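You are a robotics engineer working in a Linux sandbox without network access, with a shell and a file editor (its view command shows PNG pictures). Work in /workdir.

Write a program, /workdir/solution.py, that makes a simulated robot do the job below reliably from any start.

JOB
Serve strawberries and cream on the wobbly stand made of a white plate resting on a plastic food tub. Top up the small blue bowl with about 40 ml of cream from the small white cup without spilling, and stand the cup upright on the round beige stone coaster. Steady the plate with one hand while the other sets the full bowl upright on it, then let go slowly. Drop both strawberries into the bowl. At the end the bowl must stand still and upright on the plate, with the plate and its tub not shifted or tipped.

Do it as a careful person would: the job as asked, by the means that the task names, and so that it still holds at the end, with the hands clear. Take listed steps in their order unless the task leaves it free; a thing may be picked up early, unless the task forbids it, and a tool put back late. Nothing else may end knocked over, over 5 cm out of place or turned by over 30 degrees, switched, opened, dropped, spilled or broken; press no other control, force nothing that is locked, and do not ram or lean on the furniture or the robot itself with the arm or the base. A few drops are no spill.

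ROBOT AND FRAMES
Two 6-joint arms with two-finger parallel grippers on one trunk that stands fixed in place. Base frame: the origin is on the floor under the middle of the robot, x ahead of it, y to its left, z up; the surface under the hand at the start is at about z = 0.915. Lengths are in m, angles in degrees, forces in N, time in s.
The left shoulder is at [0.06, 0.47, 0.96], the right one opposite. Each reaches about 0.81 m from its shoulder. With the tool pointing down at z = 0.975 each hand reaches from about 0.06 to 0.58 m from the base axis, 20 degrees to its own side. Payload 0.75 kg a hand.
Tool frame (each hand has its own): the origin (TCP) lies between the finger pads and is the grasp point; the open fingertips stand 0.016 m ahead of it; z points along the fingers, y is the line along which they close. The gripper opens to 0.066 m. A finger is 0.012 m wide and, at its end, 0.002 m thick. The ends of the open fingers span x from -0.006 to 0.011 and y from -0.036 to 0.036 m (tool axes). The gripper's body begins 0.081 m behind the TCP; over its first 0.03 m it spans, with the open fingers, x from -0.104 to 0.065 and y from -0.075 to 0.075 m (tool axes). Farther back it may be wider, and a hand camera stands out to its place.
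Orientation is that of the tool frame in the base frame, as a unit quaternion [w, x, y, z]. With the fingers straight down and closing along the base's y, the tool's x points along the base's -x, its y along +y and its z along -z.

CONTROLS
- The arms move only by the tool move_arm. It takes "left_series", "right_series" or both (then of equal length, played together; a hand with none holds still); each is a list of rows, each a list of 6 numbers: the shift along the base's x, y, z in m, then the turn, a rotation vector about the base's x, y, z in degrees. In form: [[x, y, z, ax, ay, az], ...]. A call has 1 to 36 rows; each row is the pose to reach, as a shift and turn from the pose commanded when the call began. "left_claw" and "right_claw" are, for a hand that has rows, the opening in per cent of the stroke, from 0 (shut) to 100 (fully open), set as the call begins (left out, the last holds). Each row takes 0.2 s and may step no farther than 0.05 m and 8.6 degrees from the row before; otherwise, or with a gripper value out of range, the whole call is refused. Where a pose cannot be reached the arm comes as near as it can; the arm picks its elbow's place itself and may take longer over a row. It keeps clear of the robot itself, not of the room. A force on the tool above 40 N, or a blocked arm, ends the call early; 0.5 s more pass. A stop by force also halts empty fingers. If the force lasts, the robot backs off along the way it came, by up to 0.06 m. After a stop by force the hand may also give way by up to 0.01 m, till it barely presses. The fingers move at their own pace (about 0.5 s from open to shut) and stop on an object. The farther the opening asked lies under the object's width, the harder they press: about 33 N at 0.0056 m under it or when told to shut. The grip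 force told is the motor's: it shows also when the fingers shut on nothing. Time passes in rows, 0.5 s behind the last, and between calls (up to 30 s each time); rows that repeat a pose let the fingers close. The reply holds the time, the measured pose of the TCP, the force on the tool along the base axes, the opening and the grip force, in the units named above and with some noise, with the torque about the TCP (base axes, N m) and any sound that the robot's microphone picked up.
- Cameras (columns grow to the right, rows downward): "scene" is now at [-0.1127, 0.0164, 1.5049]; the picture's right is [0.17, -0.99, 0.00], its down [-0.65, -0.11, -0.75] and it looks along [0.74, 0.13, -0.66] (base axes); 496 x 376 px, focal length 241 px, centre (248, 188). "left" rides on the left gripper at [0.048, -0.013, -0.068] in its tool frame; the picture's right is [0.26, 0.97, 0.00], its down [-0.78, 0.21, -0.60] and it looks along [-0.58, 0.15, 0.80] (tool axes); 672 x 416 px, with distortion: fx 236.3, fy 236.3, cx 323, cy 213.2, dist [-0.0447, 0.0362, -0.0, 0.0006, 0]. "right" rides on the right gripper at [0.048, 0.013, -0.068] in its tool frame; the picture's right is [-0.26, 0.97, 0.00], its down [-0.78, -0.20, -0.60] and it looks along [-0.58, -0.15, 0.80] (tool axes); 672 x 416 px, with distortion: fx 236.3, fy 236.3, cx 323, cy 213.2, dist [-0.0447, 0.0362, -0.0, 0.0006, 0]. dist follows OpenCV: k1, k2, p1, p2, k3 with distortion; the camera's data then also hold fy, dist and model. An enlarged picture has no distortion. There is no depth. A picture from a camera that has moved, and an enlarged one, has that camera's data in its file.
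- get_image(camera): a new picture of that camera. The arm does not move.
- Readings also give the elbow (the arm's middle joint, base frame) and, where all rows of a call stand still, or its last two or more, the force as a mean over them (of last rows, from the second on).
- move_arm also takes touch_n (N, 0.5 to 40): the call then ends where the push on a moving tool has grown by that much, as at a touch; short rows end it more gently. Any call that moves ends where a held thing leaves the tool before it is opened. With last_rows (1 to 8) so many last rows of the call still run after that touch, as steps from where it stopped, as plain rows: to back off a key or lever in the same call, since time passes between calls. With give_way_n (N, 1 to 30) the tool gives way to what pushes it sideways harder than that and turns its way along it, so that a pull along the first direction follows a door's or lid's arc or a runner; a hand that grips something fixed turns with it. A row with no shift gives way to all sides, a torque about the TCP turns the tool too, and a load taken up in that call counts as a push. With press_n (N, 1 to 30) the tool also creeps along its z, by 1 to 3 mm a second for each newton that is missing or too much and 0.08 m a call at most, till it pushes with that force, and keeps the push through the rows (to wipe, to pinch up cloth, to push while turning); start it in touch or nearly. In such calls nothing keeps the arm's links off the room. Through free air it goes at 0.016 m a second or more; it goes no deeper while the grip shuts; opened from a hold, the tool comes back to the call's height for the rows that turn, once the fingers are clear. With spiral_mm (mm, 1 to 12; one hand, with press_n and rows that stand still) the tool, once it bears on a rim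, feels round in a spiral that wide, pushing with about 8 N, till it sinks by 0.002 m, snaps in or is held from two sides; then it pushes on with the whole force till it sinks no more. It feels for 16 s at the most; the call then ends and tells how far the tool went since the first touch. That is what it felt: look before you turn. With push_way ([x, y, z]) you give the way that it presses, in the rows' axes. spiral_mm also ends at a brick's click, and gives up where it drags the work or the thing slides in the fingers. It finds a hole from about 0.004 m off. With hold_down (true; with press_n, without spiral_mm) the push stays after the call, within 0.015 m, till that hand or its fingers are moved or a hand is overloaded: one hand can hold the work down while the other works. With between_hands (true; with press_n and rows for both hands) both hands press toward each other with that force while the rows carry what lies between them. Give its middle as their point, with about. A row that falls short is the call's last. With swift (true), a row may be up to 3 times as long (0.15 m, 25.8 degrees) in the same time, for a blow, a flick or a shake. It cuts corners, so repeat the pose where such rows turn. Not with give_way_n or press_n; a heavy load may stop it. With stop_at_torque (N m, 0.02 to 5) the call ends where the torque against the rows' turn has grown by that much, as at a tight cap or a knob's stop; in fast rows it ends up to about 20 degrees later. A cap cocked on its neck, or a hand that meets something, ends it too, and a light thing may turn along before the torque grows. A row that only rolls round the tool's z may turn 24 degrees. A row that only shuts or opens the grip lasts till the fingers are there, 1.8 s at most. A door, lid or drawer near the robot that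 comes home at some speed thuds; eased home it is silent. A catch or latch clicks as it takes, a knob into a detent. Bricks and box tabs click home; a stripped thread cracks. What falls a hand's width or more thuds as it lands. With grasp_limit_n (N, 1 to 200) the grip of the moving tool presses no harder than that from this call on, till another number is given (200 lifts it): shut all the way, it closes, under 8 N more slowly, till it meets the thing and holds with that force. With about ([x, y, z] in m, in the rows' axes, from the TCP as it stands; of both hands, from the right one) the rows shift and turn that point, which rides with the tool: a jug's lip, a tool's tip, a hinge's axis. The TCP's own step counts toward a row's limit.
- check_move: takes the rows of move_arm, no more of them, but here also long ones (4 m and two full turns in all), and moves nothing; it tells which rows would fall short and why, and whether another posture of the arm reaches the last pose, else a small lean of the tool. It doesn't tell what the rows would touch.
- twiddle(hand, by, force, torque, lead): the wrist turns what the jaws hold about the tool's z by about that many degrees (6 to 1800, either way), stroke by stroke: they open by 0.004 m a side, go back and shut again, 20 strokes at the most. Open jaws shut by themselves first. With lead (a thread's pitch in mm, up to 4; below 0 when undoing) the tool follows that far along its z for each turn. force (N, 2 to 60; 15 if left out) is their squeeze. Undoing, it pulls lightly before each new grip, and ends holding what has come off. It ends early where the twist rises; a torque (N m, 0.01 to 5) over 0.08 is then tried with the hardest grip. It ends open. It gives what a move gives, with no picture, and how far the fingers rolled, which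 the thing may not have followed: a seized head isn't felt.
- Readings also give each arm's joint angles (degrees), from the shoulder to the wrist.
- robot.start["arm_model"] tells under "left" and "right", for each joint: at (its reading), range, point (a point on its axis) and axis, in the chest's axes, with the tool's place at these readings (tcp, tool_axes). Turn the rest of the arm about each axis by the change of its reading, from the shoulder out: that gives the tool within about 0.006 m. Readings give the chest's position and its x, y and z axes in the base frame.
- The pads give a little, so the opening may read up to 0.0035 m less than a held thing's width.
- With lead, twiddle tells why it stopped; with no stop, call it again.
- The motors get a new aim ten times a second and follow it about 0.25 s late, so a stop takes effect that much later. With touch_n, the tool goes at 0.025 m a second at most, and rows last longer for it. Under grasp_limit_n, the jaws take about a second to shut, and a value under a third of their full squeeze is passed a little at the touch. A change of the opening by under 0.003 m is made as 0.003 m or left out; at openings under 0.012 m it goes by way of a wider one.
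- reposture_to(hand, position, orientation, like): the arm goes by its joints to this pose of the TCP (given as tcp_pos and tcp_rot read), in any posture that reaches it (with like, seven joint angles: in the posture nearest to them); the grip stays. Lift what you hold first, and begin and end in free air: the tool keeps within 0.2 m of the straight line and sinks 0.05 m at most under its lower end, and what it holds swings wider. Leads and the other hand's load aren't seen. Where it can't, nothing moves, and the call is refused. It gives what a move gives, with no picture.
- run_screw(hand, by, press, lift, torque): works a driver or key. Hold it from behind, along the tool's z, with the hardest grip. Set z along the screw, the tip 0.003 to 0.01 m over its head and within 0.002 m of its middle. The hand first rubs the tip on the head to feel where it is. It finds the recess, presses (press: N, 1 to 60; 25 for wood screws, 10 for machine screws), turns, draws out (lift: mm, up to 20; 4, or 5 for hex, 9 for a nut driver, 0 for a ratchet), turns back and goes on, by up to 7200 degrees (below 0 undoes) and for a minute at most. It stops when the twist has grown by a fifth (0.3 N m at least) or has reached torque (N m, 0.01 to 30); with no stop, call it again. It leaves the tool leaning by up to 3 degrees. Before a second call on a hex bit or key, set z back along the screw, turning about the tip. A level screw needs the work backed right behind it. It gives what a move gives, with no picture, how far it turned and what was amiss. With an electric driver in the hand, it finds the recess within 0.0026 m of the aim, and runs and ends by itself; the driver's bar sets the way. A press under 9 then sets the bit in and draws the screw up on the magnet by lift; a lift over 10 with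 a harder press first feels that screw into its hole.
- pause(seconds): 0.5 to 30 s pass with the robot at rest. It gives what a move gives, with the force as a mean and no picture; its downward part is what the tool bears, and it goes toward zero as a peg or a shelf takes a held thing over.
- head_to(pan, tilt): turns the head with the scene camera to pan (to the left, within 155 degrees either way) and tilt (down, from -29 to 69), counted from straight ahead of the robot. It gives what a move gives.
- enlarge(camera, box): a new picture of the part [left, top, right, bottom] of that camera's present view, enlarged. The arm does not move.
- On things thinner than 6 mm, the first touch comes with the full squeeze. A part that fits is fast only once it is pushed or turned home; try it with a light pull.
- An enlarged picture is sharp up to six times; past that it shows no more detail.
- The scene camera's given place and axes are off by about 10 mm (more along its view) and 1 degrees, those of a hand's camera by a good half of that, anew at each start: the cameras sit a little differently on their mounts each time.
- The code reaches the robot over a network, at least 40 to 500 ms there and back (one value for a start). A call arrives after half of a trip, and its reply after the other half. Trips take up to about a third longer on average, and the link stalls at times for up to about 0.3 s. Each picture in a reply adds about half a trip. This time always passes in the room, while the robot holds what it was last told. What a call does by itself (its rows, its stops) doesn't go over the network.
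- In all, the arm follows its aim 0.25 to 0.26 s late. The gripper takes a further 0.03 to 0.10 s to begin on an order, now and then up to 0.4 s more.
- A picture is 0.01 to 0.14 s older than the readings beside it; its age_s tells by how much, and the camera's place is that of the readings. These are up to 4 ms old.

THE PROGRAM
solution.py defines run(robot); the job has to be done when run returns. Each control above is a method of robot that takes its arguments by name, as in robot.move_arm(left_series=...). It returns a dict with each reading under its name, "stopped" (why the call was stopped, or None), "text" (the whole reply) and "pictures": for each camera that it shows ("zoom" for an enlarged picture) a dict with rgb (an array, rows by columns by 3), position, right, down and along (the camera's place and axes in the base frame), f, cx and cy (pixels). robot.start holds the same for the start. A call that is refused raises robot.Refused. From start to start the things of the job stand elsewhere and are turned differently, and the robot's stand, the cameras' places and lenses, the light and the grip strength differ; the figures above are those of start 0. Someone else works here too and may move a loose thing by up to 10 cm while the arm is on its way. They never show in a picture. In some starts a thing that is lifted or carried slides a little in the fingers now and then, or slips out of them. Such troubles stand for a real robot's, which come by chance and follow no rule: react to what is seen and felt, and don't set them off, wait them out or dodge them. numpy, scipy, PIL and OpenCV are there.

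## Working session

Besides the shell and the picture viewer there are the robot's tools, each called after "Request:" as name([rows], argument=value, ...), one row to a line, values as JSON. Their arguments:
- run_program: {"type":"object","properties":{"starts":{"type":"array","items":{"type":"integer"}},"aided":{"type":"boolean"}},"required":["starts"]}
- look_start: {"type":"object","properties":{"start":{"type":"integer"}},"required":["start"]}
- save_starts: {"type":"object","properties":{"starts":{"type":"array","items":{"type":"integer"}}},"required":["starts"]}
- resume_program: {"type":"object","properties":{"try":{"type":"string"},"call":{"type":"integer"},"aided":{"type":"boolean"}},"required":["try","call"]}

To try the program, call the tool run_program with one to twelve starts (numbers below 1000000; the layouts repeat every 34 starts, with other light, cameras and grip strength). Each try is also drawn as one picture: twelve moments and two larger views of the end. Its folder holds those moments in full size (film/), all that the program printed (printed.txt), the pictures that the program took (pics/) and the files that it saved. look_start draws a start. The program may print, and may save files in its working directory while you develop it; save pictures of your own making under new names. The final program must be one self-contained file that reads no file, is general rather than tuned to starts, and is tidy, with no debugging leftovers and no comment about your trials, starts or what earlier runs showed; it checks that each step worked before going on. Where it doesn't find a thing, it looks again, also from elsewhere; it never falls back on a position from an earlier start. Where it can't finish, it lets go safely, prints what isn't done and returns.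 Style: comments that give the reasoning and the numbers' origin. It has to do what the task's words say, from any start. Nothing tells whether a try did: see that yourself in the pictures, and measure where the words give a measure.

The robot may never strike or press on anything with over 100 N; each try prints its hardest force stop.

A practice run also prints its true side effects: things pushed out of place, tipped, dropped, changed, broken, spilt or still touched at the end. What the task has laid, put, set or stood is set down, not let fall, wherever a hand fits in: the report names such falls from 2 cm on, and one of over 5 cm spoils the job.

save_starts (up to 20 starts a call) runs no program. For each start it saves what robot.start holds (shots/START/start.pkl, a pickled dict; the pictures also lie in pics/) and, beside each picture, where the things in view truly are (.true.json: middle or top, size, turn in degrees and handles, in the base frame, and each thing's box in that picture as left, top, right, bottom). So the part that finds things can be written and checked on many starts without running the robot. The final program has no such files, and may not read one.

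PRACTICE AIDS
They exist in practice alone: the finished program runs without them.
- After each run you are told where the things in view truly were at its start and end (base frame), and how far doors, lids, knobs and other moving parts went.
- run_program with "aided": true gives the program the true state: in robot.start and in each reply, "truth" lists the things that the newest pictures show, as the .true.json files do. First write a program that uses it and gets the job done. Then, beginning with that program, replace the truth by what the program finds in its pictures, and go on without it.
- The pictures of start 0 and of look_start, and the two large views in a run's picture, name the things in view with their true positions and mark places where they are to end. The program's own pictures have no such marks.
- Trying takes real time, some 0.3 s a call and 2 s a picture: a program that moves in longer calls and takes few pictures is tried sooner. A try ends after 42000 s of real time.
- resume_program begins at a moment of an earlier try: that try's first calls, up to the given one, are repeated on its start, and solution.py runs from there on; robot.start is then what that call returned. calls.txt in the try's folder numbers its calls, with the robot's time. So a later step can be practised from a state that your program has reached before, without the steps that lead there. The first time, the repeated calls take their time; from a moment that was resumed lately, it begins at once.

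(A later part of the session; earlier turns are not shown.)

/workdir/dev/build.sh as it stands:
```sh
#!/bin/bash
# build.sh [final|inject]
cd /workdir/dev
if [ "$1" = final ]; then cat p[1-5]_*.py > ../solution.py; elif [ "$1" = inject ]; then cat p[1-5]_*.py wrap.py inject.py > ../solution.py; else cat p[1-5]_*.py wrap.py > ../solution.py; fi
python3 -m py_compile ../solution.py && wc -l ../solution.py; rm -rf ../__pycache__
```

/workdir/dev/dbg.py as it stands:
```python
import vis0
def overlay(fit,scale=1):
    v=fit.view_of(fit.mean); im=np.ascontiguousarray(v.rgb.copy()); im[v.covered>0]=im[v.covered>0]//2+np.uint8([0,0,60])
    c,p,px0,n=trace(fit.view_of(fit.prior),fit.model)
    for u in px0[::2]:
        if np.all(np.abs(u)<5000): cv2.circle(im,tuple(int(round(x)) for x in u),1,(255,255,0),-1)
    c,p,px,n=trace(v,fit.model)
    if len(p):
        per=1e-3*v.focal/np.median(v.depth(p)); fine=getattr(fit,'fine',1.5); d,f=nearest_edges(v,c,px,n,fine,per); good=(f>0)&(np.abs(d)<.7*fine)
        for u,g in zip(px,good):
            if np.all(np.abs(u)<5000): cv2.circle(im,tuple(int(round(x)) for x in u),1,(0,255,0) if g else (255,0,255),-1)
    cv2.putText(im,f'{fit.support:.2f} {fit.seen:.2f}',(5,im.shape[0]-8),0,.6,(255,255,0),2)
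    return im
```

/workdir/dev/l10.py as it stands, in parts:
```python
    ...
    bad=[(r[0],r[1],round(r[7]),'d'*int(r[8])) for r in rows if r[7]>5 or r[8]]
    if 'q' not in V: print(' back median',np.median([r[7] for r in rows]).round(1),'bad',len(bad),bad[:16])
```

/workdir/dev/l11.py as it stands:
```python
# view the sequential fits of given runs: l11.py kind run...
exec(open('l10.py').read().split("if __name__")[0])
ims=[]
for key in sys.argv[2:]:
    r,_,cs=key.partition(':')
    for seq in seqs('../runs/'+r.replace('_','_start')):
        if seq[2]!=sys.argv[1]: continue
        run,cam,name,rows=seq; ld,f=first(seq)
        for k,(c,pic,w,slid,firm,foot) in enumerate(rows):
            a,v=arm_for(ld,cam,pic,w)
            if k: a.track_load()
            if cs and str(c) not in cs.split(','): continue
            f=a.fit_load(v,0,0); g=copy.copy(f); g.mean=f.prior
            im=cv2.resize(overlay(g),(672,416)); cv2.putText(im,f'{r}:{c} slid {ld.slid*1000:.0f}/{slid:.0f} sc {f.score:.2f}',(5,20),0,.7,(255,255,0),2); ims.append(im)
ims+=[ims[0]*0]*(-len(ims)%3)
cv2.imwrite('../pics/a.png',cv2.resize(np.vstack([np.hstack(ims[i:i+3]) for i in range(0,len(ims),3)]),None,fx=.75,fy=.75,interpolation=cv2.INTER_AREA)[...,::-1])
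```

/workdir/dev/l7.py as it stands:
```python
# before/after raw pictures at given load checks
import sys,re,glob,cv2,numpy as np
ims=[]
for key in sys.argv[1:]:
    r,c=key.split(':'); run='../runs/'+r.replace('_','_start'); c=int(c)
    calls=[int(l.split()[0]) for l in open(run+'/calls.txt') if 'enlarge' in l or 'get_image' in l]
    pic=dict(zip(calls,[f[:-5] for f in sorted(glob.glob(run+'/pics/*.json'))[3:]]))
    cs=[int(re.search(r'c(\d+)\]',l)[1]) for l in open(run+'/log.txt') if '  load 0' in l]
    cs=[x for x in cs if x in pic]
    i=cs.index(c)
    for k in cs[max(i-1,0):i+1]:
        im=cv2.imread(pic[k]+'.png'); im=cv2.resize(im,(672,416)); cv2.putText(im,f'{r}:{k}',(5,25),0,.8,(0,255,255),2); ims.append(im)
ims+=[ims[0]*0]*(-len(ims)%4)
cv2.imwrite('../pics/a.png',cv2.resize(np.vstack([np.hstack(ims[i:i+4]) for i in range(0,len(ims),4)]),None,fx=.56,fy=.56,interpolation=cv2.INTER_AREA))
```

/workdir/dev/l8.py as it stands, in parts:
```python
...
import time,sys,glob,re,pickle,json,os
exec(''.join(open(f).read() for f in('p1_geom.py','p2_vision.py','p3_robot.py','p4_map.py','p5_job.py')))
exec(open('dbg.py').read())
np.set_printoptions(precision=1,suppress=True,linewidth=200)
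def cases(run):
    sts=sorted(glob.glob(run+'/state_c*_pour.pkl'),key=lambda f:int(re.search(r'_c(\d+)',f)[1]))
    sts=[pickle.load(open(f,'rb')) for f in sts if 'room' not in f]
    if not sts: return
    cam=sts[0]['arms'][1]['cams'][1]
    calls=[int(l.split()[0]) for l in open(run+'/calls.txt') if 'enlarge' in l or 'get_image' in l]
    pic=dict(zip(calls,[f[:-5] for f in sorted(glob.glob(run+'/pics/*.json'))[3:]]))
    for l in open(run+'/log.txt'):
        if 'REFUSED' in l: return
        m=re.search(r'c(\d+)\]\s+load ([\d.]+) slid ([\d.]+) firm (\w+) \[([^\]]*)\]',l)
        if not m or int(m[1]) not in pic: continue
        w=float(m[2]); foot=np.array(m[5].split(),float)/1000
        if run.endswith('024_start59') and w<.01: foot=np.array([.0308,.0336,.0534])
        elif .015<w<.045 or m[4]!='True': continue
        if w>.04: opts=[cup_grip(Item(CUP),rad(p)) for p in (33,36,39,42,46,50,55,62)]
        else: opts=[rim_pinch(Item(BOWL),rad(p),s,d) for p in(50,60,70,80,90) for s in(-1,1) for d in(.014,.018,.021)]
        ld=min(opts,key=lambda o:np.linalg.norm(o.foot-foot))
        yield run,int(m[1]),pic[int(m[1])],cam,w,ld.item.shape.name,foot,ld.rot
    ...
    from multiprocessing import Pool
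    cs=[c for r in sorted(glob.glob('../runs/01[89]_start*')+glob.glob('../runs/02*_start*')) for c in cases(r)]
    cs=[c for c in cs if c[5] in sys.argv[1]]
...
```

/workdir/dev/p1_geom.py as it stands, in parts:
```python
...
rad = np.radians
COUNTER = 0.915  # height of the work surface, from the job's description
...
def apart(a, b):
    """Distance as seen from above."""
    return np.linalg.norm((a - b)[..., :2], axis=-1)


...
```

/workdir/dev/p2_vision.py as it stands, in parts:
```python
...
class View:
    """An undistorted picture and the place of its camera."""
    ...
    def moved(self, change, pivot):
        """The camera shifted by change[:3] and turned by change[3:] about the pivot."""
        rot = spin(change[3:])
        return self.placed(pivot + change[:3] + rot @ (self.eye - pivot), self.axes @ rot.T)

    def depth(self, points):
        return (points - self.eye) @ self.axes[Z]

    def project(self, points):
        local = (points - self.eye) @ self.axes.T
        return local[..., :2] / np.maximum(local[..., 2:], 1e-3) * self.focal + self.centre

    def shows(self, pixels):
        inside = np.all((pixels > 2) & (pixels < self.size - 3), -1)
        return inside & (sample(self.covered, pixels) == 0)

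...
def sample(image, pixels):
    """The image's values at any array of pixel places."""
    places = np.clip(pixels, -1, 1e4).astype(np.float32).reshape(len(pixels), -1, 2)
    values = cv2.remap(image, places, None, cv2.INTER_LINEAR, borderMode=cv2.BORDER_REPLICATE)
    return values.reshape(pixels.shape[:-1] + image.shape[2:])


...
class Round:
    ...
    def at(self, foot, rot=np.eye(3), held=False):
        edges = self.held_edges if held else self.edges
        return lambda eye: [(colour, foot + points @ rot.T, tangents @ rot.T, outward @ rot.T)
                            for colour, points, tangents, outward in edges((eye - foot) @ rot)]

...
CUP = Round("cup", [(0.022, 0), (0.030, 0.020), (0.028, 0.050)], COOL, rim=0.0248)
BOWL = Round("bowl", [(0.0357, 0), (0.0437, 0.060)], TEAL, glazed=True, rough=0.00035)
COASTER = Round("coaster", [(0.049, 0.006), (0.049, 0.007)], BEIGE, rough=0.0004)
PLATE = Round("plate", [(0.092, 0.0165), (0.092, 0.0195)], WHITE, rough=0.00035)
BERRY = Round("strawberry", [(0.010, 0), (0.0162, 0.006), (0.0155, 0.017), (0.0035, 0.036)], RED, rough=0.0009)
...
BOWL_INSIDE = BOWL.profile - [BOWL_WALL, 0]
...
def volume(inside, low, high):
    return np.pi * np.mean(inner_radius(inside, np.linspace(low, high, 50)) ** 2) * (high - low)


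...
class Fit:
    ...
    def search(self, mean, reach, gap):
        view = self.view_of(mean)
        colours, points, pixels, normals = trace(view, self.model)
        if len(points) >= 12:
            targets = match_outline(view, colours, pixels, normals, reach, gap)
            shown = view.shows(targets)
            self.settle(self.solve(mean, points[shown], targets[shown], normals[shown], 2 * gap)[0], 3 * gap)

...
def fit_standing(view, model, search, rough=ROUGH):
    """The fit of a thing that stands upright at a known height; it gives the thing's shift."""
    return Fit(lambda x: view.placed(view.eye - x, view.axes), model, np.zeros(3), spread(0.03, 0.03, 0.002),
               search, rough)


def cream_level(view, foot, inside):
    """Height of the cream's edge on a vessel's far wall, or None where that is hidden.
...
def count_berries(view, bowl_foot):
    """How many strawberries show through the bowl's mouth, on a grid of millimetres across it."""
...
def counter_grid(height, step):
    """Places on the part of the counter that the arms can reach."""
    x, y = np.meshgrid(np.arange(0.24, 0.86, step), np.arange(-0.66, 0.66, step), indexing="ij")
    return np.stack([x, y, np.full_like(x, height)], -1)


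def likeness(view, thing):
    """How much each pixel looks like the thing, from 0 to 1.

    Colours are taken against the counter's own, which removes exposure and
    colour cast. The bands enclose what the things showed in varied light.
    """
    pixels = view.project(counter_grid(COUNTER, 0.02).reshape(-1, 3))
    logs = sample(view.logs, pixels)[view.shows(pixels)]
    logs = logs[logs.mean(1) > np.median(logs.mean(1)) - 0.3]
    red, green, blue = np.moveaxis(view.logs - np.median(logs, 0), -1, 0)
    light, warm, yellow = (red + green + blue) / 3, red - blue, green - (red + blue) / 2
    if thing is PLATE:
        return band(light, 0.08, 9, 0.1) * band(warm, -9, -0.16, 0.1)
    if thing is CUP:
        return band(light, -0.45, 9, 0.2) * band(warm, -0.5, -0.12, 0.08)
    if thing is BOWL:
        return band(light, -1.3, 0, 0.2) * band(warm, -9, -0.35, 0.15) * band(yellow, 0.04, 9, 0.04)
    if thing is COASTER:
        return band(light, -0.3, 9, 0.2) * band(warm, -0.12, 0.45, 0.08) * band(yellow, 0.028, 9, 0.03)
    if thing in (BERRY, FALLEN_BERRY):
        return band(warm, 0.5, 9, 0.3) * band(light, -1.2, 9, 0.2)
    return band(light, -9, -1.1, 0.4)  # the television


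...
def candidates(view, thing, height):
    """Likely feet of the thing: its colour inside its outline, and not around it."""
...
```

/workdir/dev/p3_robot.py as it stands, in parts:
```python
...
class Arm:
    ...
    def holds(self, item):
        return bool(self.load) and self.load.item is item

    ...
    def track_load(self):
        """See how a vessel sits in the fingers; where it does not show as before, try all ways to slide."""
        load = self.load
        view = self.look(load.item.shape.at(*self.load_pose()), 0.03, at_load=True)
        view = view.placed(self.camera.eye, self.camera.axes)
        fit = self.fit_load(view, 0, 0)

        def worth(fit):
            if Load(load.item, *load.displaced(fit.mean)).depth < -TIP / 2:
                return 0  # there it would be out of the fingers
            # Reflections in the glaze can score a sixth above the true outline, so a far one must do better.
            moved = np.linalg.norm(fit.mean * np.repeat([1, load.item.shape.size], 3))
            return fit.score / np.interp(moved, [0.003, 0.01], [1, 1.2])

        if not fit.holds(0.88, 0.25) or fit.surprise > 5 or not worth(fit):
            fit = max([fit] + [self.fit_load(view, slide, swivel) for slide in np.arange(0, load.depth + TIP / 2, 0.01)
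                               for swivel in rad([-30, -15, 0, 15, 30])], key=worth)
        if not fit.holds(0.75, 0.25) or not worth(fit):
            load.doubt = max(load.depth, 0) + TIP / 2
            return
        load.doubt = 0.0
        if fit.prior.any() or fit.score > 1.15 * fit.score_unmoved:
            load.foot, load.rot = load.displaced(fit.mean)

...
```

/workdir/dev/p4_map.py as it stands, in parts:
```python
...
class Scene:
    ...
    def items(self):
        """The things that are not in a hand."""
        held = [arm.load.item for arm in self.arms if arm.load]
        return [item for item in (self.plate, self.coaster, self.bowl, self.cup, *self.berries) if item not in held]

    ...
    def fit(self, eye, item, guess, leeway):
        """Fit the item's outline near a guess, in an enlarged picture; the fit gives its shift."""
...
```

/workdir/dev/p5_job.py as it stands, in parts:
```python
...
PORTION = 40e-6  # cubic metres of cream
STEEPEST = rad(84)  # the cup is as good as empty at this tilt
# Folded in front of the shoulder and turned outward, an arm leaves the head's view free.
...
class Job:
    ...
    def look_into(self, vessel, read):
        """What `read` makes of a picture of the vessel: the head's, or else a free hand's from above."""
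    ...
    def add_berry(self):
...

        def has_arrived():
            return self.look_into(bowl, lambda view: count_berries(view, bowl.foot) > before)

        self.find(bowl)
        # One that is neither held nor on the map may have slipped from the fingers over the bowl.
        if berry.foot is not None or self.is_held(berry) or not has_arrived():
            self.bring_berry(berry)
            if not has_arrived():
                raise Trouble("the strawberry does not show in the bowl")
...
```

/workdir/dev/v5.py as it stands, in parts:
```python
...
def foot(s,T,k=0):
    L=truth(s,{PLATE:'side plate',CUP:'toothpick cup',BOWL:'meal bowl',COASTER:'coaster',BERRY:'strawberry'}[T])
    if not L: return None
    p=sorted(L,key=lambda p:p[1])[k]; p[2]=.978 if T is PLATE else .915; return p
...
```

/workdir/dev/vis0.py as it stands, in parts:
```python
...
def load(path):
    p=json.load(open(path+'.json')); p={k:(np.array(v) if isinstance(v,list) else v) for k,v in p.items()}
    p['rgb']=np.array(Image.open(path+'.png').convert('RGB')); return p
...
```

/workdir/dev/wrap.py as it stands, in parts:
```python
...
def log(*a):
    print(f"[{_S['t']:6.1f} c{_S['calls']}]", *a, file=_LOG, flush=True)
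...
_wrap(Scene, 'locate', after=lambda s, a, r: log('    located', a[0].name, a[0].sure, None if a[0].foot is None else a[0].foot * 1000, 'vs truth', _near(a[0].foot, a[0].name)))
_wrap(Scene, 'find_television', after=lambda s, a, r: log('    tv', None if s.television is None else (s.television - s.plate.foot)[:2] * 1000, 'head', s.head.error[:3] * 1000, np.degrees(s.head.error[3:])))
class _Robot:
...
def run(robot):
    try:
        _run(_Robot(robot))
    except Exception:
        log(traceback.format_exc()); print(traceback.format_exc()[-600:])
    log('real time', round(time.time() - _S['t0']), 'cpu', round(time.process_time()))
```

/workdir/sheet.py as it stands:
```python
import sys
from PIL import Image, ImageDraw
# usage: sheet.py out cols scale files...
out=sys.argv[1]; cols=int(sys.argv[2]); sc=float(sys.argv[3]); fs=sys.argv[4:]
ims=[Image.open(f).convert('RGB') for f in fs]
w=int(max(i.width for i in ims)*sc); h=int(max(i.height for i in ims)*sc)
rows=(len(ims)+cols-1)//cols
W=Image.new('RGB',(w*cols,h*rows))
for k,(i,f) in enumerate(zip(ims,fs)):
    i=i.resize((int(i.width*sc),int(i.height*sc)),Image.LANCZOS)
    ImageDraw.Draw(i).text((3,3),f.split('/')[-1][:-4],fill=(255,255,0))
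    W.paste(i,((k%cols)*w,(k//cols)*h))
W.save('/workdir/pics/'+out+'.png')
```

Request:
save_starts(starts=[167,168,169,170,171,172,173,174,175,176,177,178,179,180,181,182,183,184,185,186])

```text
shots/167: start.pkl, pics/000_scene.true.json, pics/000_right.true.json, pics/000_left.true.json
shots/168: start.pkl, pics/000_scene.true.json, pics/000_right.true.json, pics/000_left.true.json
shots/169: start.pkl, pics/000_scene.true.json, pics/000_right.true.json, pics/000_left.true.json
shots/170: start.pkl, pics/000_scene.true.json, pics/000_right.true.json, pics/000_left.true.json
shots/171: start.pkl, pics/000_scene.true.json, pics/000_right.true.json, pics/000_left.true.json
shots/172: start.pkl, pics/000_scene.true.json, pics/000_right.true.json, pics/000_left.true.json
shots/173: start.pkl, pics/000_scene.true.json, pics/000_right.true.json, pics/000_left.true.json
shots/174: start.pkl, pics/000_scene.true.json, pics/000_right.true.json, pics/000_left.true.json
shots/175: start.pkl, pics/000_scene.true.json, pics/000_right.true.json, pics/000_left.true.json
shots/176: start.pkl, pics/000_scene.true.json, pics/000_right.true.json, pics/000_left.true.json
shots/177: start.pkl, pics/000_scene.true.json, pics/000_right.true.json, pics/000_left.true.json
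shots/178: start.pkl, pics/000_scene.true.json, pics/000_right.true.json, pics/000_left.true.json
shots/179: start.pkl, pics/000_scene.true.json, pics/000_right.true.json, pics/000_left.true.json
shots/180: start.pkl, pics/000_scene.true.json, pics/000_right.true.json, pics/000_left.true.json
shots/181: start.pkl, pics/000_scene.true.json, pics/000_right.true.json, pics/000_left.true.json
shots/182: start.pkl, pics/000_scene.true.json, pics/000_right.true.json, pics/000_left.true.json
shots/183: start.pkl, pics/000_scene.true.json, pics/000_right.true.json, pics/000_left.true.json
shots/184: start.pkl, pics/000_scene.true.json, pics/000_right.true.json, pics/000_left.true.json
shots/185: start.pkl, pics/000_scene.true.json, pics/000_right.true.json, pics/000_left.true.json
shots/186: start.pkl, pics/000_scene.true.json, pics/000_right.true.json, pics/000_left.true.json
```

```bash
cd /workdir/dev && cat > e1.py <<'EOF'
# exposure and candidates on all saved start pictures
import sys,glob,re,pickle,json,os
exec(''.join(open(f).read() for f in('p1_geom.py','p2_vision.py')))
import vis0
NAMES={'side plate':PLATE,'meal bowl':BOWL,'toothpick cup':CUP,'sandstone coaster':COASTER,'hulled strawberry':BERRY}
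def dirs():
    out={}
    for d in sorted(glob.glob('../shots/*')): out[int(d.split('/')[-1])]=d
    return out
def work(item):
    n,d=item; v=View(vis0.load(d+'/pics/000_scene')); th=json.load(open(d+'/pics/000_scene.true.json'))['things']
    px=v.project(counter_grid(COUNTER,.02).reshape(-1,3)); rgb=sample(v.rgb,px)[v.shows(px)].astype(float); rgb=rgb[rgb.mean(1)>.74*np.median(rgb.mean(1))]
    res={}
    for t in th:
        if t['name'] in NAMES:
            s=NAMES[t['name']]; foot=np.array([*t['centre'][:2],t['foot_top_z'][0]]); w=copy.copy(v); w.covered=v.covered*0
            if s is not PLATE:
                p=[q for q in th if q['name']=='side plate'][0]; b=p['box']; cv2.ellipse(w.covered,((b[0]+b[2])//2,(b[1]+b[3])//2),((b[2]-b[0])//2,int((b[3]-b[1])*.42)),0,0,360,1,-1)
            c=candidates(w,s,foot[Z]); k=[i for i,g in enumerate(c) if apart(g,foot)<.06]
            res.setdefault(s.name,[]).append(k[0] if k else -1)
    return n,np.median(rgb,0),res
if __name__=='__main__':
    from multiprocessing import Pool
    with Pool(2) as p: res=p.map(work,list(dirs().items()),4)
    res.sort(key=lambda r:-r[1].mean()); pickle.dump(res,open('e1.pkl','wb'))
    print('brightness',[(r[0],int(r[1].mean())) for r in res[:14]],'...',[(r[0],int(r[1].mean())) for r in res[-8:]],len(res))
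    w=sorted(res,key=lambda r:r[1][0]/r[1][2]); print('warm',[(r[0],round(r[1][0]/r[1][2],2)) for r in w[:5]+w[-5:]])
    for name in('plate','bowl','cup','coaster','strawberry'):
        print(name,'missed',[(r[0],int(r[1].mean())) for r in res if -1 in r[2].get(name,[])],'late',[r[0] for r in res if max(r[2].get(name,[0]))>1])
EOF
export OMP_NUM_THREADS=1; time python3 e1.py
```

```text
brightness [(67, 243), (116, 215), (175, 212), (119, 205), (29, 204), (184, 203), (32, 203), (170, 202), (8, 202), (124, 200), (137, 198), (181, 198), (10, 197), (112, 197)] ... [(164, 160), (141, 160), (105, 158), (14, 157), (140, 155), (136, 150), (7, 147), (186, 139)] 110
warm [(67, np.float64(1.11)), (179, np.float64(1.24)), (138, np.float64(1.25)), (102, np.float64(1.26)), (142, np.float64(1.29)), (155, np.float64(1.67)), (131, np.float64(1.69)), (144, np.float64(1.71)), (107, np.float64(1.73)), (30, np.float64(1.74))]
plate missed [(67, 243)] late []
bowl missed [] late []
cup missed [(172, 193), (128, 176)] late [115, 152]
coaster missed [(115, 192)] late [179, 6]
strawberry missed [] late [116, 164]
real	0m58.629s
user	1m40.704s
sys	0m11.124s
```

```bash
cd /workdir && python3 - <<'EOF'
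import cv2,json,numpy as np
ims=[]
for n in (67,172,128,115,152,179,116,186):
    im=cv2.imread(f'shots/{n}/pics/000_scene.png'); th=json.load(open(f'shots/{n}/pics/000_scene.true.json'))['things']
    b=[t for t in th if t['name']=='side plate'][0]['box']; cx,cy=(b[0]+b[2])//2+20,(b[1]+b[3])//2-5
    c=cv2.resize(im[max(cy-60,0):cy+60,max(cx-95,0):cx+95],(380,240),interpolation=cv2.INTER_CUBIC); cv2.putText(c,str(n),(5,20),0,.7,(0,255,255),2); ims.append(c)
cv2.imwrite('pics/a.png',np.vstack([np.hstack(ims[:4]),np.hstack(ims[4:])]))
EOF
```

```text
(no output)
```

View /workdir/pics/a.png

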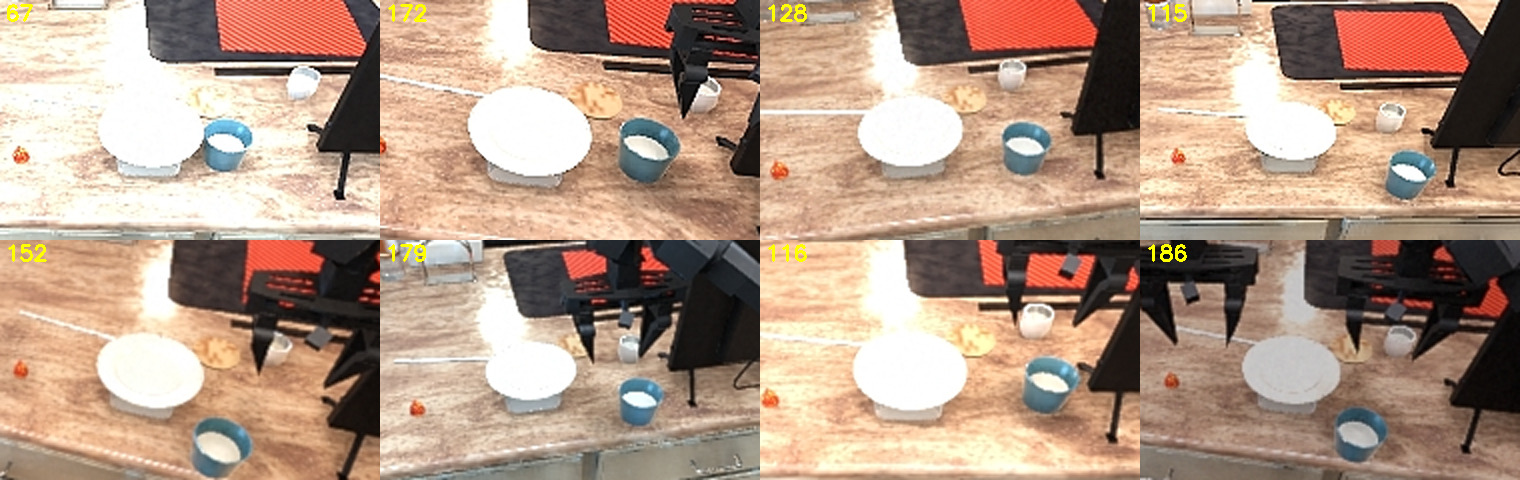

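```bash
cd /workdir/dev && cat > e2.py <<'EOF'
exec(open('e1.py').read().split("if __name__")[0])
np.set_printoptions(precision=3,suppress=True)
ims=[]
for n,name in ((67,'side plate'),(128,'toothpick cup'),(115,'sandstone coaster'),(115,'toothpick cup'),(67,'toothpick cup'),(67,'sandstone coaster')):
    d=f'../shots/{n}'; v=View(vis0.load(d+'/pics/000_scene')); th=json.load(open(d+'/pics/000_scene.true.json'))['things']
    t=[q for q in th if q['name']==name][0]; s=NAMES[name]; foot=np.array([*t['centre'][:2],t['foot_top_z'][0]])
    like=likeness(v,s); b=t['box']; cx,cy=(b[0]+b[2])//2,(b[1]+b[3])//2
    print(n,name,foot,[c[:2] for c in candidates(v,s,foot[Z])])
    w=int(max(b[2]-b[0],22)*1.1); crop=lambda im:cv2.resize(im[cy-w:cy+w,cx-w:cx+w],(240,240),interpolation=cv2.INTER_NEAREST)
    ims.append(np.vstack([crop(v.rgb[...,::-1]),crop(np.repeat(np.uint8(like*255)[...,None],3,2))]))
cv2.imwrite('../pics/a.png',np.hstack(ims))
EOF
python3 e2.py
```

```text
67 side plate [ 0.41  -0.04   0.978] []
128 toothpick cup [ 0.665 -0.286  0.915] [array([ 0.72 , -0.316]), array([0.544, 0.444]), array([0.256, 0.46 ]), array([0.48 , 0.636])]
115 sandstone coaster [ 0.67  -0.22   0.915] [array([ 0.72, -0.26]), array([0.656, 0.5  ]), array([0.688, 0.484]), array([0.616, 0.5  ])]
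115 toothpick cup [ 0.611 -0.333  0.915] [array([ 0.672, -0.372]), array([0.6 , 0.38]), array([ 0.64 , -0.356]), array([0.536, 0.58 ])]
67 toothpick cup [ 0.608 -0.373  0.915] [array([ 0.584, -0.372]), array([ 0.408, -0.212]), array([0.36, 0.58]), array([ 0.376, -0.188])]
67 sandstone coaster [ 0.57  -0.17   0.915] [array([ 0.544, -0.18 ]), array([0.472, 0.508]), array([0.432, 0.54 ]), array([0.448, 0.476])]
```

View /workdir/pics/a.png

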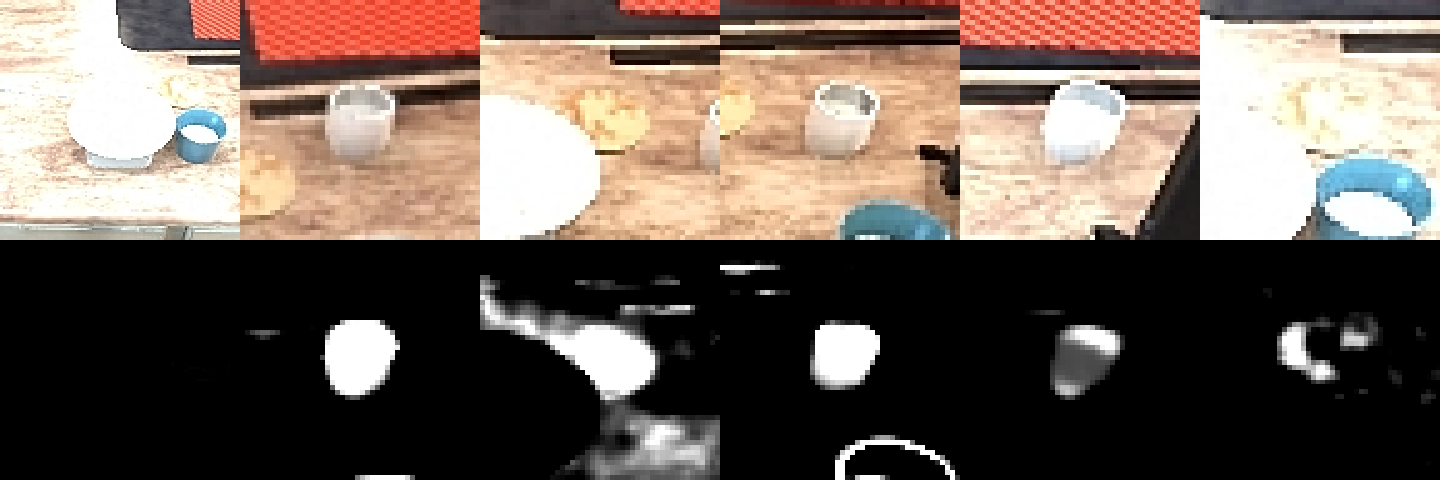

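```bash
cd /workdir/dev && python3 - <<'EOF'
s=open('p2_vision.py').read()
old="""    logs = logs[logs.mean(1) > np.median(logs.mean(1)) - 0.3]
    red, green, blue = np.moveaxis(view.logs - np.median(logs, 0), -1, 0)
"""
new="""    counter = np.median(logs[logs.mean(1) > np.median(logs.mean(1)) - 0.3], 0)
    # In an overexposed picture, pale things can differ from the counter only by what is left up to white.
    gain = 0.25 / np.clip(np.log(255 + 12) - counter.min(), 0.06, 0.25) if thing in (PLATE, CUP, COASTER) else 1
    red, green, blue = np.moveaxis(gain * (view.logs - counter), -1, 0)
"""
assert s.count(old)==1
open('p2_vision.py','w').write(s.replace(old,new))
EOF
sed -i 's/apart(g,foot)<.06/apart(g,foot)<.085/' e1.py; python3 e2.py; python3 e1.py | tail -5
cat > e3.py <<'EOF'
exec(open('e1.py').read().split("if __name__")[0])
np.set_printoptions(precision=3,suppress=True)
for n in ('011','014','017','020'):
    v=View(vis0.load(f'../runs/025_start67/pics/{n}_zoom'))
    for s,z in((PLATE,.978),(CUP,.915),(COASTER,.915)): print(n,s.name,[c[:2] for c in candidates(v,s,z)])
EOF
python3 e3.py
```

```text
67 side plate [ 0.41  -0.04   0.978] [array([ 0.392, -0.044]), array([ 0.36, -0.06]), array([ 0.432, -0.036]), array([ 0.496, -0.028])]
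128 toothpick cup [ 0.665 -0.286  0.915] [array([ 0.72 , -0.316]), array([0.544, 0.444]), array([0.256, 0.46 ]), array([0.48 , 0.636])]
115 sandstone coaster [ 0.67  -0.22   0.915] [array([ 0.72, -0.26]), array([0.656, 0.5  ]), array([0.688, 0.484]), array([0.616, 0.5  ])]
115 toothpick cup [ 0.611 -0.333  0.915] [array([ 0.672, -0.372]), array([0.6 , 0.38]), array([ 0.64 , -0.356]), array([0.536, 0.58 ])]
67 toothpick cup [ 0.608 -0.373  0.915] [array([ 0.584, -0.372]), array([0.248, 0.58 ]), array([0.488, 0.58 ]), array([0.368, 0.58 ])]
67 sandstone coaster [ 0.57  -0.17   0.915] [array([ 0.552, -0.18 ]), array([0.472, 0.508]), array([0.44 , 0.548]), array([0.432, 0.508])]
plate missed [] late []
bowl missed [] late []
cup missed [(172, 193)] late [152]
coaster missed [] late [179, 6]
strawberry missed [] late [116, 164]
011 plate [array([ 0.392, -0.052]), array([ 0.36 , -0.036]), array([ 0.424, -0.036]), array([ 0.488, -0.036])]
011 cup [array([ 0.584, -0.372]), array([0.488, 0.58 ]), array([0.376, 0.588]), array([0.248, 0.564])]
011 coaster [array([ 0.544, -0.18 ]), array([0.48 , 0.516]), array([0.44 , 0.532]), array([0.448, 0.492])]
014 plate [array([ 0.392, -0.044]), array([ 0.352, -0.036]), array([ 0.48 , -0.028]), array([ 0.424, -0.06 ])]
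014 cup [array([ 0.568, -0.364]), array([0.512, 0.18 ]), array([0.416, 0.428]), array([0.504, 0.14 ])]
014 coaster [array([ 0.544, -0.172]), array([0.752, 0.252]), array([0.736, 0.212]), array([ 0.512, -0.124])]
017 plate [array([ 0.4  , -0.044]), array([ 0.368, -0.06 ]), array([ 0.44 , -0.036]), array([0.608, 0.012])]
017 cup [array([ 0.6 , -0.38]), array([0.248, 0.564]), array([ 0.568, -0.364]), array([0.488, 0.572])]
017 coaster [array([ 0.56, -0.18]), array([0.48 , 0.508]), array([0.448, 0.492]), array([0.448, 0.532])]
020 plate [array([ 0.4  , -0.052]), array([ 0.368, -0.036]), array([0.392, 0.492]), array([ 0.432, -0.068])]
020 cup [array([ 0.576, -0.372]), array([0.376, 0.588]), array([0.496, 0.58 ]), array([ 0.848, -0.028])]
020 coaster [array([ 0.552, -0.18 ]), array([0.48 , 0.508]), array([0.448, 0.548]), array([0.76 , 0.236])]
```

```bash
cd /workdir/dev && cat > b1.py <<'EOF'
exec(open('l8.py').read().split("def cases")[0])
def work(run):
    fs=sorted(glob.glob(run+'/state_c*_add_berry.pkl'),key=lambda f:int(re.search(r'_c(\d+)',f)[1]))
    if not fs: return None
    st=pickle.load(open(fs[0],'rb')); foot=st['feet'][2][0]; L=open(run+'/log.txt').read()
    if 'REFUSED' in L or st['job']['level'] is None: return None
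    calls=[int(l.split()[0]) for l in open(run+'/calls.txt') if 'enlarge' in l or 'get_image' in l]
    pic=dict(zip(calls,[f[:-5] for f in sorted(glob.glob(run+'/pics/*.json'))[3:]]))
    c0=int(re.search(r'_c(\d+)',fs[0])[1]); out=[]
    before=[int(m[1]) for m in re.finditer(r'c(\d+)\]\s+f\d+ locate_bowl',L) if int(m[1])<=c0][-1:]
    for c in before+[int(m[1]) for m in re.finditer(r'c(\d+)\]\s+f\d+ portrait_bowl',L) if int(m[1])>c0][:3]:
        v=View(vis0.load(pic[c])); v=v.moved((st['head'].reshape(2,3)@v.axes).ravel(),v.eye)
        f=fit_standing(v,BOWL.at(foot),.008*v.focal/v.depth(foot),BOWL.rough); w=f.view_of(f.mean)
        lv=cream_level(w,foot,BOWL_INSIDE)
        out.append((count_berries(w,foot),None if lv is None else round(volume(BOWL_INSIDE,st['job']['level'],lv)*1e6,1)))
    return run[8:].replace('start',''),out
if __name__=='__main__':
    from multiprocessing import Pool
    with Pool(2) as p: res=[r for r in p.map(work,sorted(glob.glob('../runs/02*_start*')+glob.glob('../runs/019_start*'))) if r]
    for n in (0,1,2):
        v=[(x[1],r[0]) for r in res for x in r[1] if x[0]==n]; nn=[a[1] for a in v if a[0] is None]; v=sorted((float(a),b) for a,b in v if a is not None)
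        print(n,len(v),'none',nn,'low',v[:4],'median',v[len(v)//2],'high',v[-5:])
EOF
export OMP_NUM_THREADS=1; python3 b1.py
```

```text
0 54 none [] low [(-0.3, '019_23'), (-0.2, '025_62'), (0.0, '020_3'), (0.0, '022_3')] median (0.9, '023_7') high [(2.1, '023_16'), (2.2, '024_50'), (2.3, '025_69'), (2.5, '020_13'), (3.2, '020_6')]
1 41 none [] low [(20.5, '025_62'), (21.0, '024_53'), (21.2, '022_6'), (21.2, '024_57')] median (22.1, '022_33') high [(23.6, '024_50'), (23.6, '025_69'), (23.7, '023_16'), (39.0, '025_59'), (39.0, '025_59')]
2 38 none [] low [(37.5, '025_62'), (37.7, '022_6'), (38.0, '022_3'), (38.1, '020_33')] median (38.9, '023_8') high [(39.7, '024_56'), (40.0, '025_69'), (40.2, '023_16'), (40.2, '024_50'), (40.3, '022_13')]
```

```bash
cd /workdir/dev && cat > sub.py <<'EOF'
def sub(f,*pairs):
    s=open(f).read()
    for old,new in pairs:
        assert s.count(old)==1,(f,old,s.count(old))
        s=s.replace(old,new)
    open(f,'w').write(s)
EOF
python3 - <<'EOF'
from sub import sub
sub('p5_job.py',
("""        def has_arrived():
            return self.look_into(bowl, lambda view: count_berries(view, bowl.foot) > before)
""","""        def has_arrived():
            # A strawberry can sink out of sight, but then the cream has risen.
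            portrait = self.scene.portrait(bowl)
            level = portrait and cream_level(portrait, bowl.foot, BOWL_INSIDE)
            if level and volume(BOWL_INSIDE, self.level, level) > (before + 0.5) * BERRY_VOLUME:
                return True
            return self.look_into(bowl, lambda view: count_berries(view, bowl.foot) > before)
"""),
("""STEEPEST = rad(84)""","""BERRY_VOLUME = 19e-6  # measured by the cream that one displaces
STEEPEST = rad(84)"""))
sub('wrap.py',("None if s.television is None else","None if s.television is None or s.plate.foot is None else"))
EOF
rm -rf __pycache__; grep -n "TROUBLE\|STOPPED\|SOUND\|  load \|== take_bowl\|== put_aside\|== set_down\|truth meal\|fit_load" ../runs/025_start62/log.txt | awk -F: '$1>150' | grep -v "fit_load" | cut -c1-170 | head -60
```

```text
205:[ 203.8 c126] == take_bowl  (real 816)
222:[ 220.4 c136]       truth meal bowl [ 421. -301.  947.] tilt 2
224:[ 221.2 c137]       truth meal bowl [ 421. -301.  946.] tilt 2
225:[ 223.3 c138]       truth meal bowl [ 419. -301.  951.] tilt 1
228:[ 223.3 c139]     load 0.0055 slid 0.0 firm True [ 31.  -34.3  55.2] foot [ 438.2 -303.8  919.8] axis [ 0.5 -0. ]
229:[ 225.0 c140]       truth meal bowl [ 420. -301.  955.] tilt 1
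231:[ 228.0 c141]       truth meal bowl [ 403. -275.  945.] tilt 0
232:[ 228.0 c141] STOPPED stopped in row 10 (right hand): the held thing left the tool; the commanded pose is now the measured one [(0.004, 11.4), (0.0, 23.2)]
233:[ 228.9 c142] TROUBLE in line the right arm stopped: stopped in row 10 (right hand): the held thing left the tool; the commanded pose is now the measured one
235:[ 229.8 c143] TROUBLE in check_load the bowl is not in the hand
253:[ 238.9 c153] == take_bowl  (real 1043)
269:[ 257.6 c163]       truth meal bowl [ 403. -277.  946.] tilt 2
271:[ 260.6 c165]       truth meal bowl [ 402. -278.  951.] tilt 1
273:[ 262.1 c166]       truth meal bowl [ 403. -277.  954.] tilt 2
276:[ 262.1 c167]     load 0.0055 slid 0.0 firm True [31.4 34.9 55. ] foot [ 421.  -275.8  922.7] axis [0.2 0.1]
277:[ 266.9 c168]       truth meal bowl [ 403. -278. 1061.] tilt 2
280:[ 266.9 c169]       truth meal bowl [ 403. -278. 1062.] tilt 2
292:[ 266.9 c169] TROUBLE in check_load the bowl has slid in the fingers
294:[ 269.9 c170]       truth meal bowl [ 403. -278. 1063.] tilt 2
296:[ 269.9 c171]     load 0.0055 slid 0.2 firm True [30.3 34.3 54. ] foot [ 420.3 -276.9 1033.2] axis [-0.7 -2.3]
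299:[ 274.1 c172]       truth meal bowl [ 392. -277. 1093.] tilt 2
303:[ 274.1 c174]       truth meal bowl [ 392. -277. 1094.] tilt 2
313:[ 274.1 c177] == take_bowl  (real 1233)
314:[ 274.1 c177] == set_down right plate   (real 1233)
317:[ 278.0 c178]       truth meal bowl [ 392. -278. 1091.] tilt 1
319:[ 285.1 c179]       truth meal bowl [ 516.  -91. 1058.] tilt 1
323:[ 285.1 c181]     load 0.0055 slid 0.2 firm True [30.3 34.3 54. ] foot [ 531.9  -91.9 1027.3] axis [ 0.4 -0. ]
326:[ 288.2 c183]       truth meal bowl [ 510.  -87. 1029.] tilt 2
329:[ 289.5 c184]       truth meal bowl [ 508.  -86. 1032.] tilt 2
331:[ 290.7 c185]       truth meal bowl [ 510.  -86. 1039.] tilt 1
333:[ 292.0 c186]       truth meal bowl [ 511.  -88. 1035.] tilt 1
335:[ 292.0 c187]       truth meal bowl [ 510.  -88. 1035.] tilt 1
337:[ 292.0 c187]     load 0.0055 slid 0.2 firm True [30.3 34.3 54. ] foot [ 533.5  -91.9 1006.4] axis [0.  0.2]
340:[ 294.5 c189]       truth meal bowl [ 511.  -86. 1020.] tilt 1
343:[ 296.2 c190]       truth meal bowl [ 511.  -87. 1016.] tilt 1
345:[ 297.5 c191]       truth meal bowl [ 511.  -88. 1014.] tilt 1
347:[ 299.0 c192]       truth meal bowl [ 511.  -87. 1014.] tilt 1
350:[ 300.5 c193]       truth meal bowl [ 512.  -87. 1014.] tilt 1
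352:[ 302.2 c194]       truth meal bowl [ 512.  -86. 1013.] tilt 0
394:[ 360.7 c220]     load 0.0293 slid 0.0 firm True [ 8.7 -0.5 21.9] foot [505.6 170.3 995.2] axis [ 0.3 -0.2]
409:[ 374.4 c226]     load 0.0293 slid 0.0 firm True [ 8.7 -0.5 21.9] foot [ 535.4  -86.5 1043.9] axis [-24.7  32.1]
443:[ 414.8 c244]     load 0.0288 slid 0.0 firm True [ 9.2 -0.9 21.7] foot [ 474.2  283.2 1000.3] axis [-0.4  0. ]
457:[ 430.2 c250]     load 0.0288 slid 0.0 firm True [ 9.2 -0.9 21.7] foot [ 545.7  -96.  1052.2] axis [-37.1  28. ]
```

```bash
cd /workdir && sed -n 274,296p runs/025_start62/log.txt | cut -c1-170; cd dev; python3 l7.py 025_62:167 2>/dev/null; F=$(sed -n 274,296p ../runs/025_start62/log.txt | grep -o "f[0-9]\{3\} fit_load" | cut -c1-4 | tr '\n' ' '); set -- $F; cd ..; python3 sheet.py a 3 0.75 runs/025_start62/$1_* runs/025_start62/$2_* runs/025_start62/${@: -1}_*
```

```text
[ 262.1 c166]     line r to [ 415.7 -318.6  981.3] [ 6. 59.] miss [-0.6  0.  -0.1] [-0.   0.2 -0.1]
[ 262.1 c167]   f067 fit_load sup 0.97 seen 0.45 exp 0.45 score 0.16/0.14 chi 5 d [0.2 2.7 0.2] [ 1.9  0.2 -1.1]
[ 262.1 c167]     load 0.0055 slid 0.0 firm True [31.4 34.9 55. ] foot [ 421.  -275.8  922.7] axis [0.2 0.1]
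[ 266.9 c168]       truth meal bowl [ 403. -278. 1061.] tilt 2
[ 266.9 c168]       truth side plate [509. -89. 988.] tilt 0
[ 266.9 c168]     line r to [ 415.7 -318.6 1087.8] [ 6. 59.] miss [-1.7 -0.6  0.7] [ 0.2 -0.   0.1]
[ 266.9 c169]       truth meal bowl [ 403. -278. 1062.] tilt 2
[ 266.9 c169]   f068 fit_load sup 0.71 seen 0.54 exp 0.45 score 0.11/0.11 chi 6 d [ 1.7  2.  -7.4] [-0.9 -1.2 -0.9]
[ 266.9 c169]   f069 fit_load sup 0.62 seen 0.45 exp 0.25 score 0.07/0.06 chi 15 d [-0.6 -4.2 -9.1] [ 1.5  4.1 -1.7]
[ 266.9 c169]   f070 fit_load sup 0.57 seen 0.50 exp 0.40 score 0.08/0.04 chi 11 d [ -5.1   1.  -11.5] [ 0.3 -2.6 -0.7]
[ 266.9 c169]   f071 fit_load sup 0.71 seen 0.54 exp 0.45 score 0.11/0.11 chi 6 d [ 1.7  2.  -7.4] [-0.9 -1.2 -0.9]
[ 266.9 c169]   f072 fit_load sup 0.66 seen 0.69 exp 0.51 score 0.13/0.07 chi 13 d [7.4 4.1 4.7] [-1.  -1.2 -0.8]
[ 266.9 c169]   f073 fit_load sup 0.62 seen 0.72 exp 0.57 score 0.12/0.07 chi 20 d [7.3 4.2 4.8] [ -0.9 -16.2  -1. ]
[ 266.9 c169]   f074 fit_load sup 0.65 seen 0.59 exp 0.43 score 0.10/0.04 chi 27 d [  1.9  -5.  -12.3] [ 2.4 11.5 -2.3]
[ 266.9 c169]   f075 fit_load sup 0.69 seen 0.62 exp 0.46 score 0.13/0.08 chi 27 d [  5.3  -5.1 -14.3] [ 1.4  1.1 -1.9]
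[ 266.9 c169]   f076 fit_load sup 0.72 seen 0.55 exp 0.47 score 0.13/0.07 chi 9 d [5.9 0.7 1.6] [ 3.9  1.7 -3.2]
[ 266.9 c169]   f077 fit_load sup 0.59 seen 0.71 exp 0.52 score 0.12/0.04 chi 29 d [13.2  4.8 10.6] [-1.3  0.3 -1.5]
[ 266.9 c169]   f078 fit_load sup 0.82 seen 0.47 exp 0.59 score 0.10/0.07 chi 12 d [-1.8 -1.2 11.9] [2.7 4.4 0.6]
[ 266.9 c169] TROUBLE in check_load the bowl has slid in the fingers
[ 266.9 c169] == take_stock (real 1186)
[ 269.9 c170]       truth meal bowl [ 403. -278. 1063.] tilt 2
[ 269.9 c171]   f079 fit_load sup 0.97 seen 0.45 exp 0.45 score 0.15/0.11 chi 4 d [0.2 2.6 0.1] [ 1.9  0.3 -1.1]
[ 269.9 c171]     load 0.0055 slid 0.2 firm True [30.3 34.3 54. ] foot [ 420.3 -276.9 1033.2] axis [-0.7 -2.3]
```

View /workdir/pics/a.png

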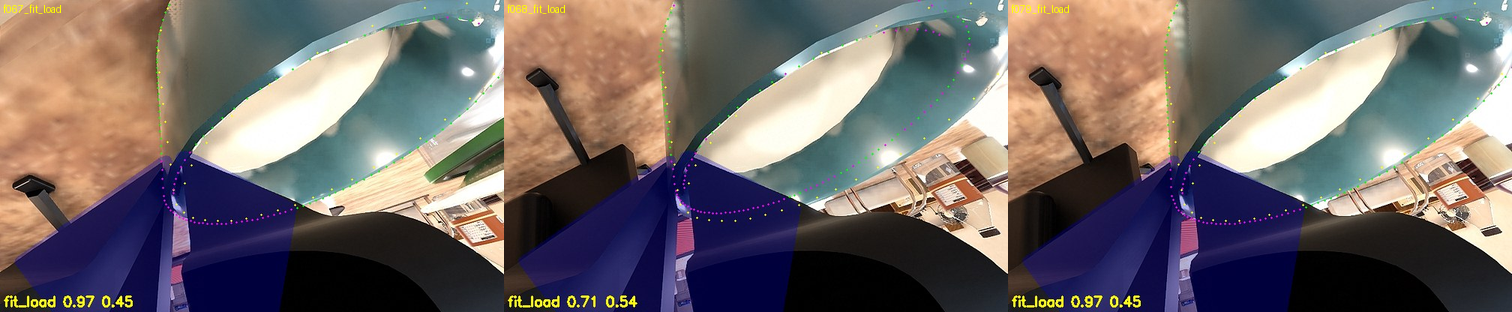

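```bash
cd /workdir/dev && python3 - <<'EOF'
from sub import sub
sub('p3_robot.py',
("""        if fit.prior.any() or fit.score > 1.15 * fit.score_unmoved:
""","""        # The cup's faint outline tells its place less exactly than the grasp did, so only a plain change counts.
        if load.item.shape is BOWL or fit.prior.any() or fit.score > 1.15 * fit.score_unmoved:
"""))
EOF
export OMP_NUM_THREADS=1; sed -i "s/^    if 'q' not in V: print(' back/    print(' slid pct',np.percentile([r[2] for r in rows],[50,90,97]).round(1))\n&/" l10.py; V=q python3 l10.py bowl | cut -c1-1000; rm -rf __pycache__
```

```text
q 72 275 first support/score [0.918, 0.218] t 0.89 doubt [('025_65', 153)]
 differ [('018_48', 162, 0, 8, np.True_), ('018_48', 167, 0, 8, np.True_), ('019_34', 145, 7, 6, np.False_), ('022_33', 185, 2, 3, np.True_), ('022_33', 189, 1, 3, np.True_), ('024_25', 206, 5, 9, np.True_), ('024_25', 210, 5, 18, np.True_), ('024_59', 157, 1, 19, np.True_), ('024_59', 160, 3, 24, np.True_), ('024_59', 174, 0, 27, np.True_)]
 slid pct [0.1 0.8 2.2]
```

```bash
cd /workdir/dev && export OMP_NUM_THREADS=1; grep -n "  load 0.00" ../runs/025_start65/log.txt | cut -c1-140; python3 l11.py bowl 025_65; ./build.sh
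```

```text
313:[ 264.4 c147]     load 0.003 slid 0.0 firm True [ 29.7 -33.7  55.2] foot [ 355.7 -208.9  922.3] axis [ 0.3 -0. ]
327:[ 269.5 c149]     load 0.003 slid 0.9 firm True [ 29.5 -33.8  54.8] foot [ 355.9 -209.5 1030.3] axis [-2.3  0.2]
347:[ 280.9 c153]     load 0.003 slid 18.8 firm False [ 29.5 -33.8  54.8] foot [ 420.9    7.4 1029.3] axis [-0.1 -0. ]
363:[ 286.4 c156]     load 0.003 slid 0.9 firm True [ 29.5 -33.8  54.8] foot [ 423.     6.2 1023.7] axis [0.2 0.2]
2185 ../solution.py
```

View /workdir/pics/a.png

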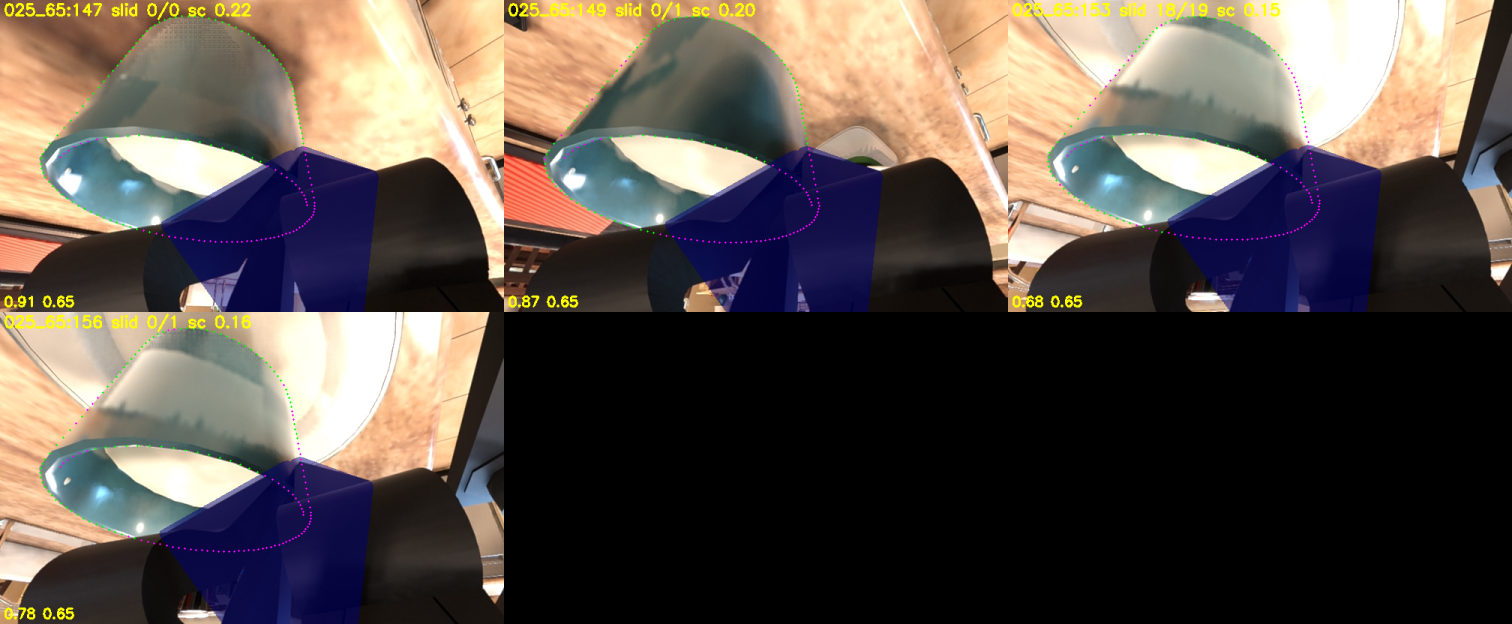

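```bash
cd /workdir/dev && python3 - <<'EOF'
from sub import sub
sub('p3_robot.py',
("""        def worth(fit):
""","""        def far(fit):
            \"\"\"From 0, for a fit that leaves the load where it was, to 1.\"\"\"
            return np.interp(np.linalg.norm(fit.mean * np.repeat([1, load.item.shape.size], 3)), [0.003, 0.01], [0, 1])

        def worth(fit):
"""),
("""            moved = np.linalg.norm(fit.mean * np.repeat([1, load.item.shape.size], 3))
            return fit.score / np.interp(moved, [0.003, 0.01], [1, 1.2])
""","""            return fit.score / (1 + 0.2 * far(fit))
"""),
("fit.holds(0.75, 0.25) or not worth","fit.holds(0.65 + 0.1 * far(fit), 0.25) or not worth"))
EOF
rm -rf __pycache__; ./build.sh
```

```text
2188 ../solution.py
```

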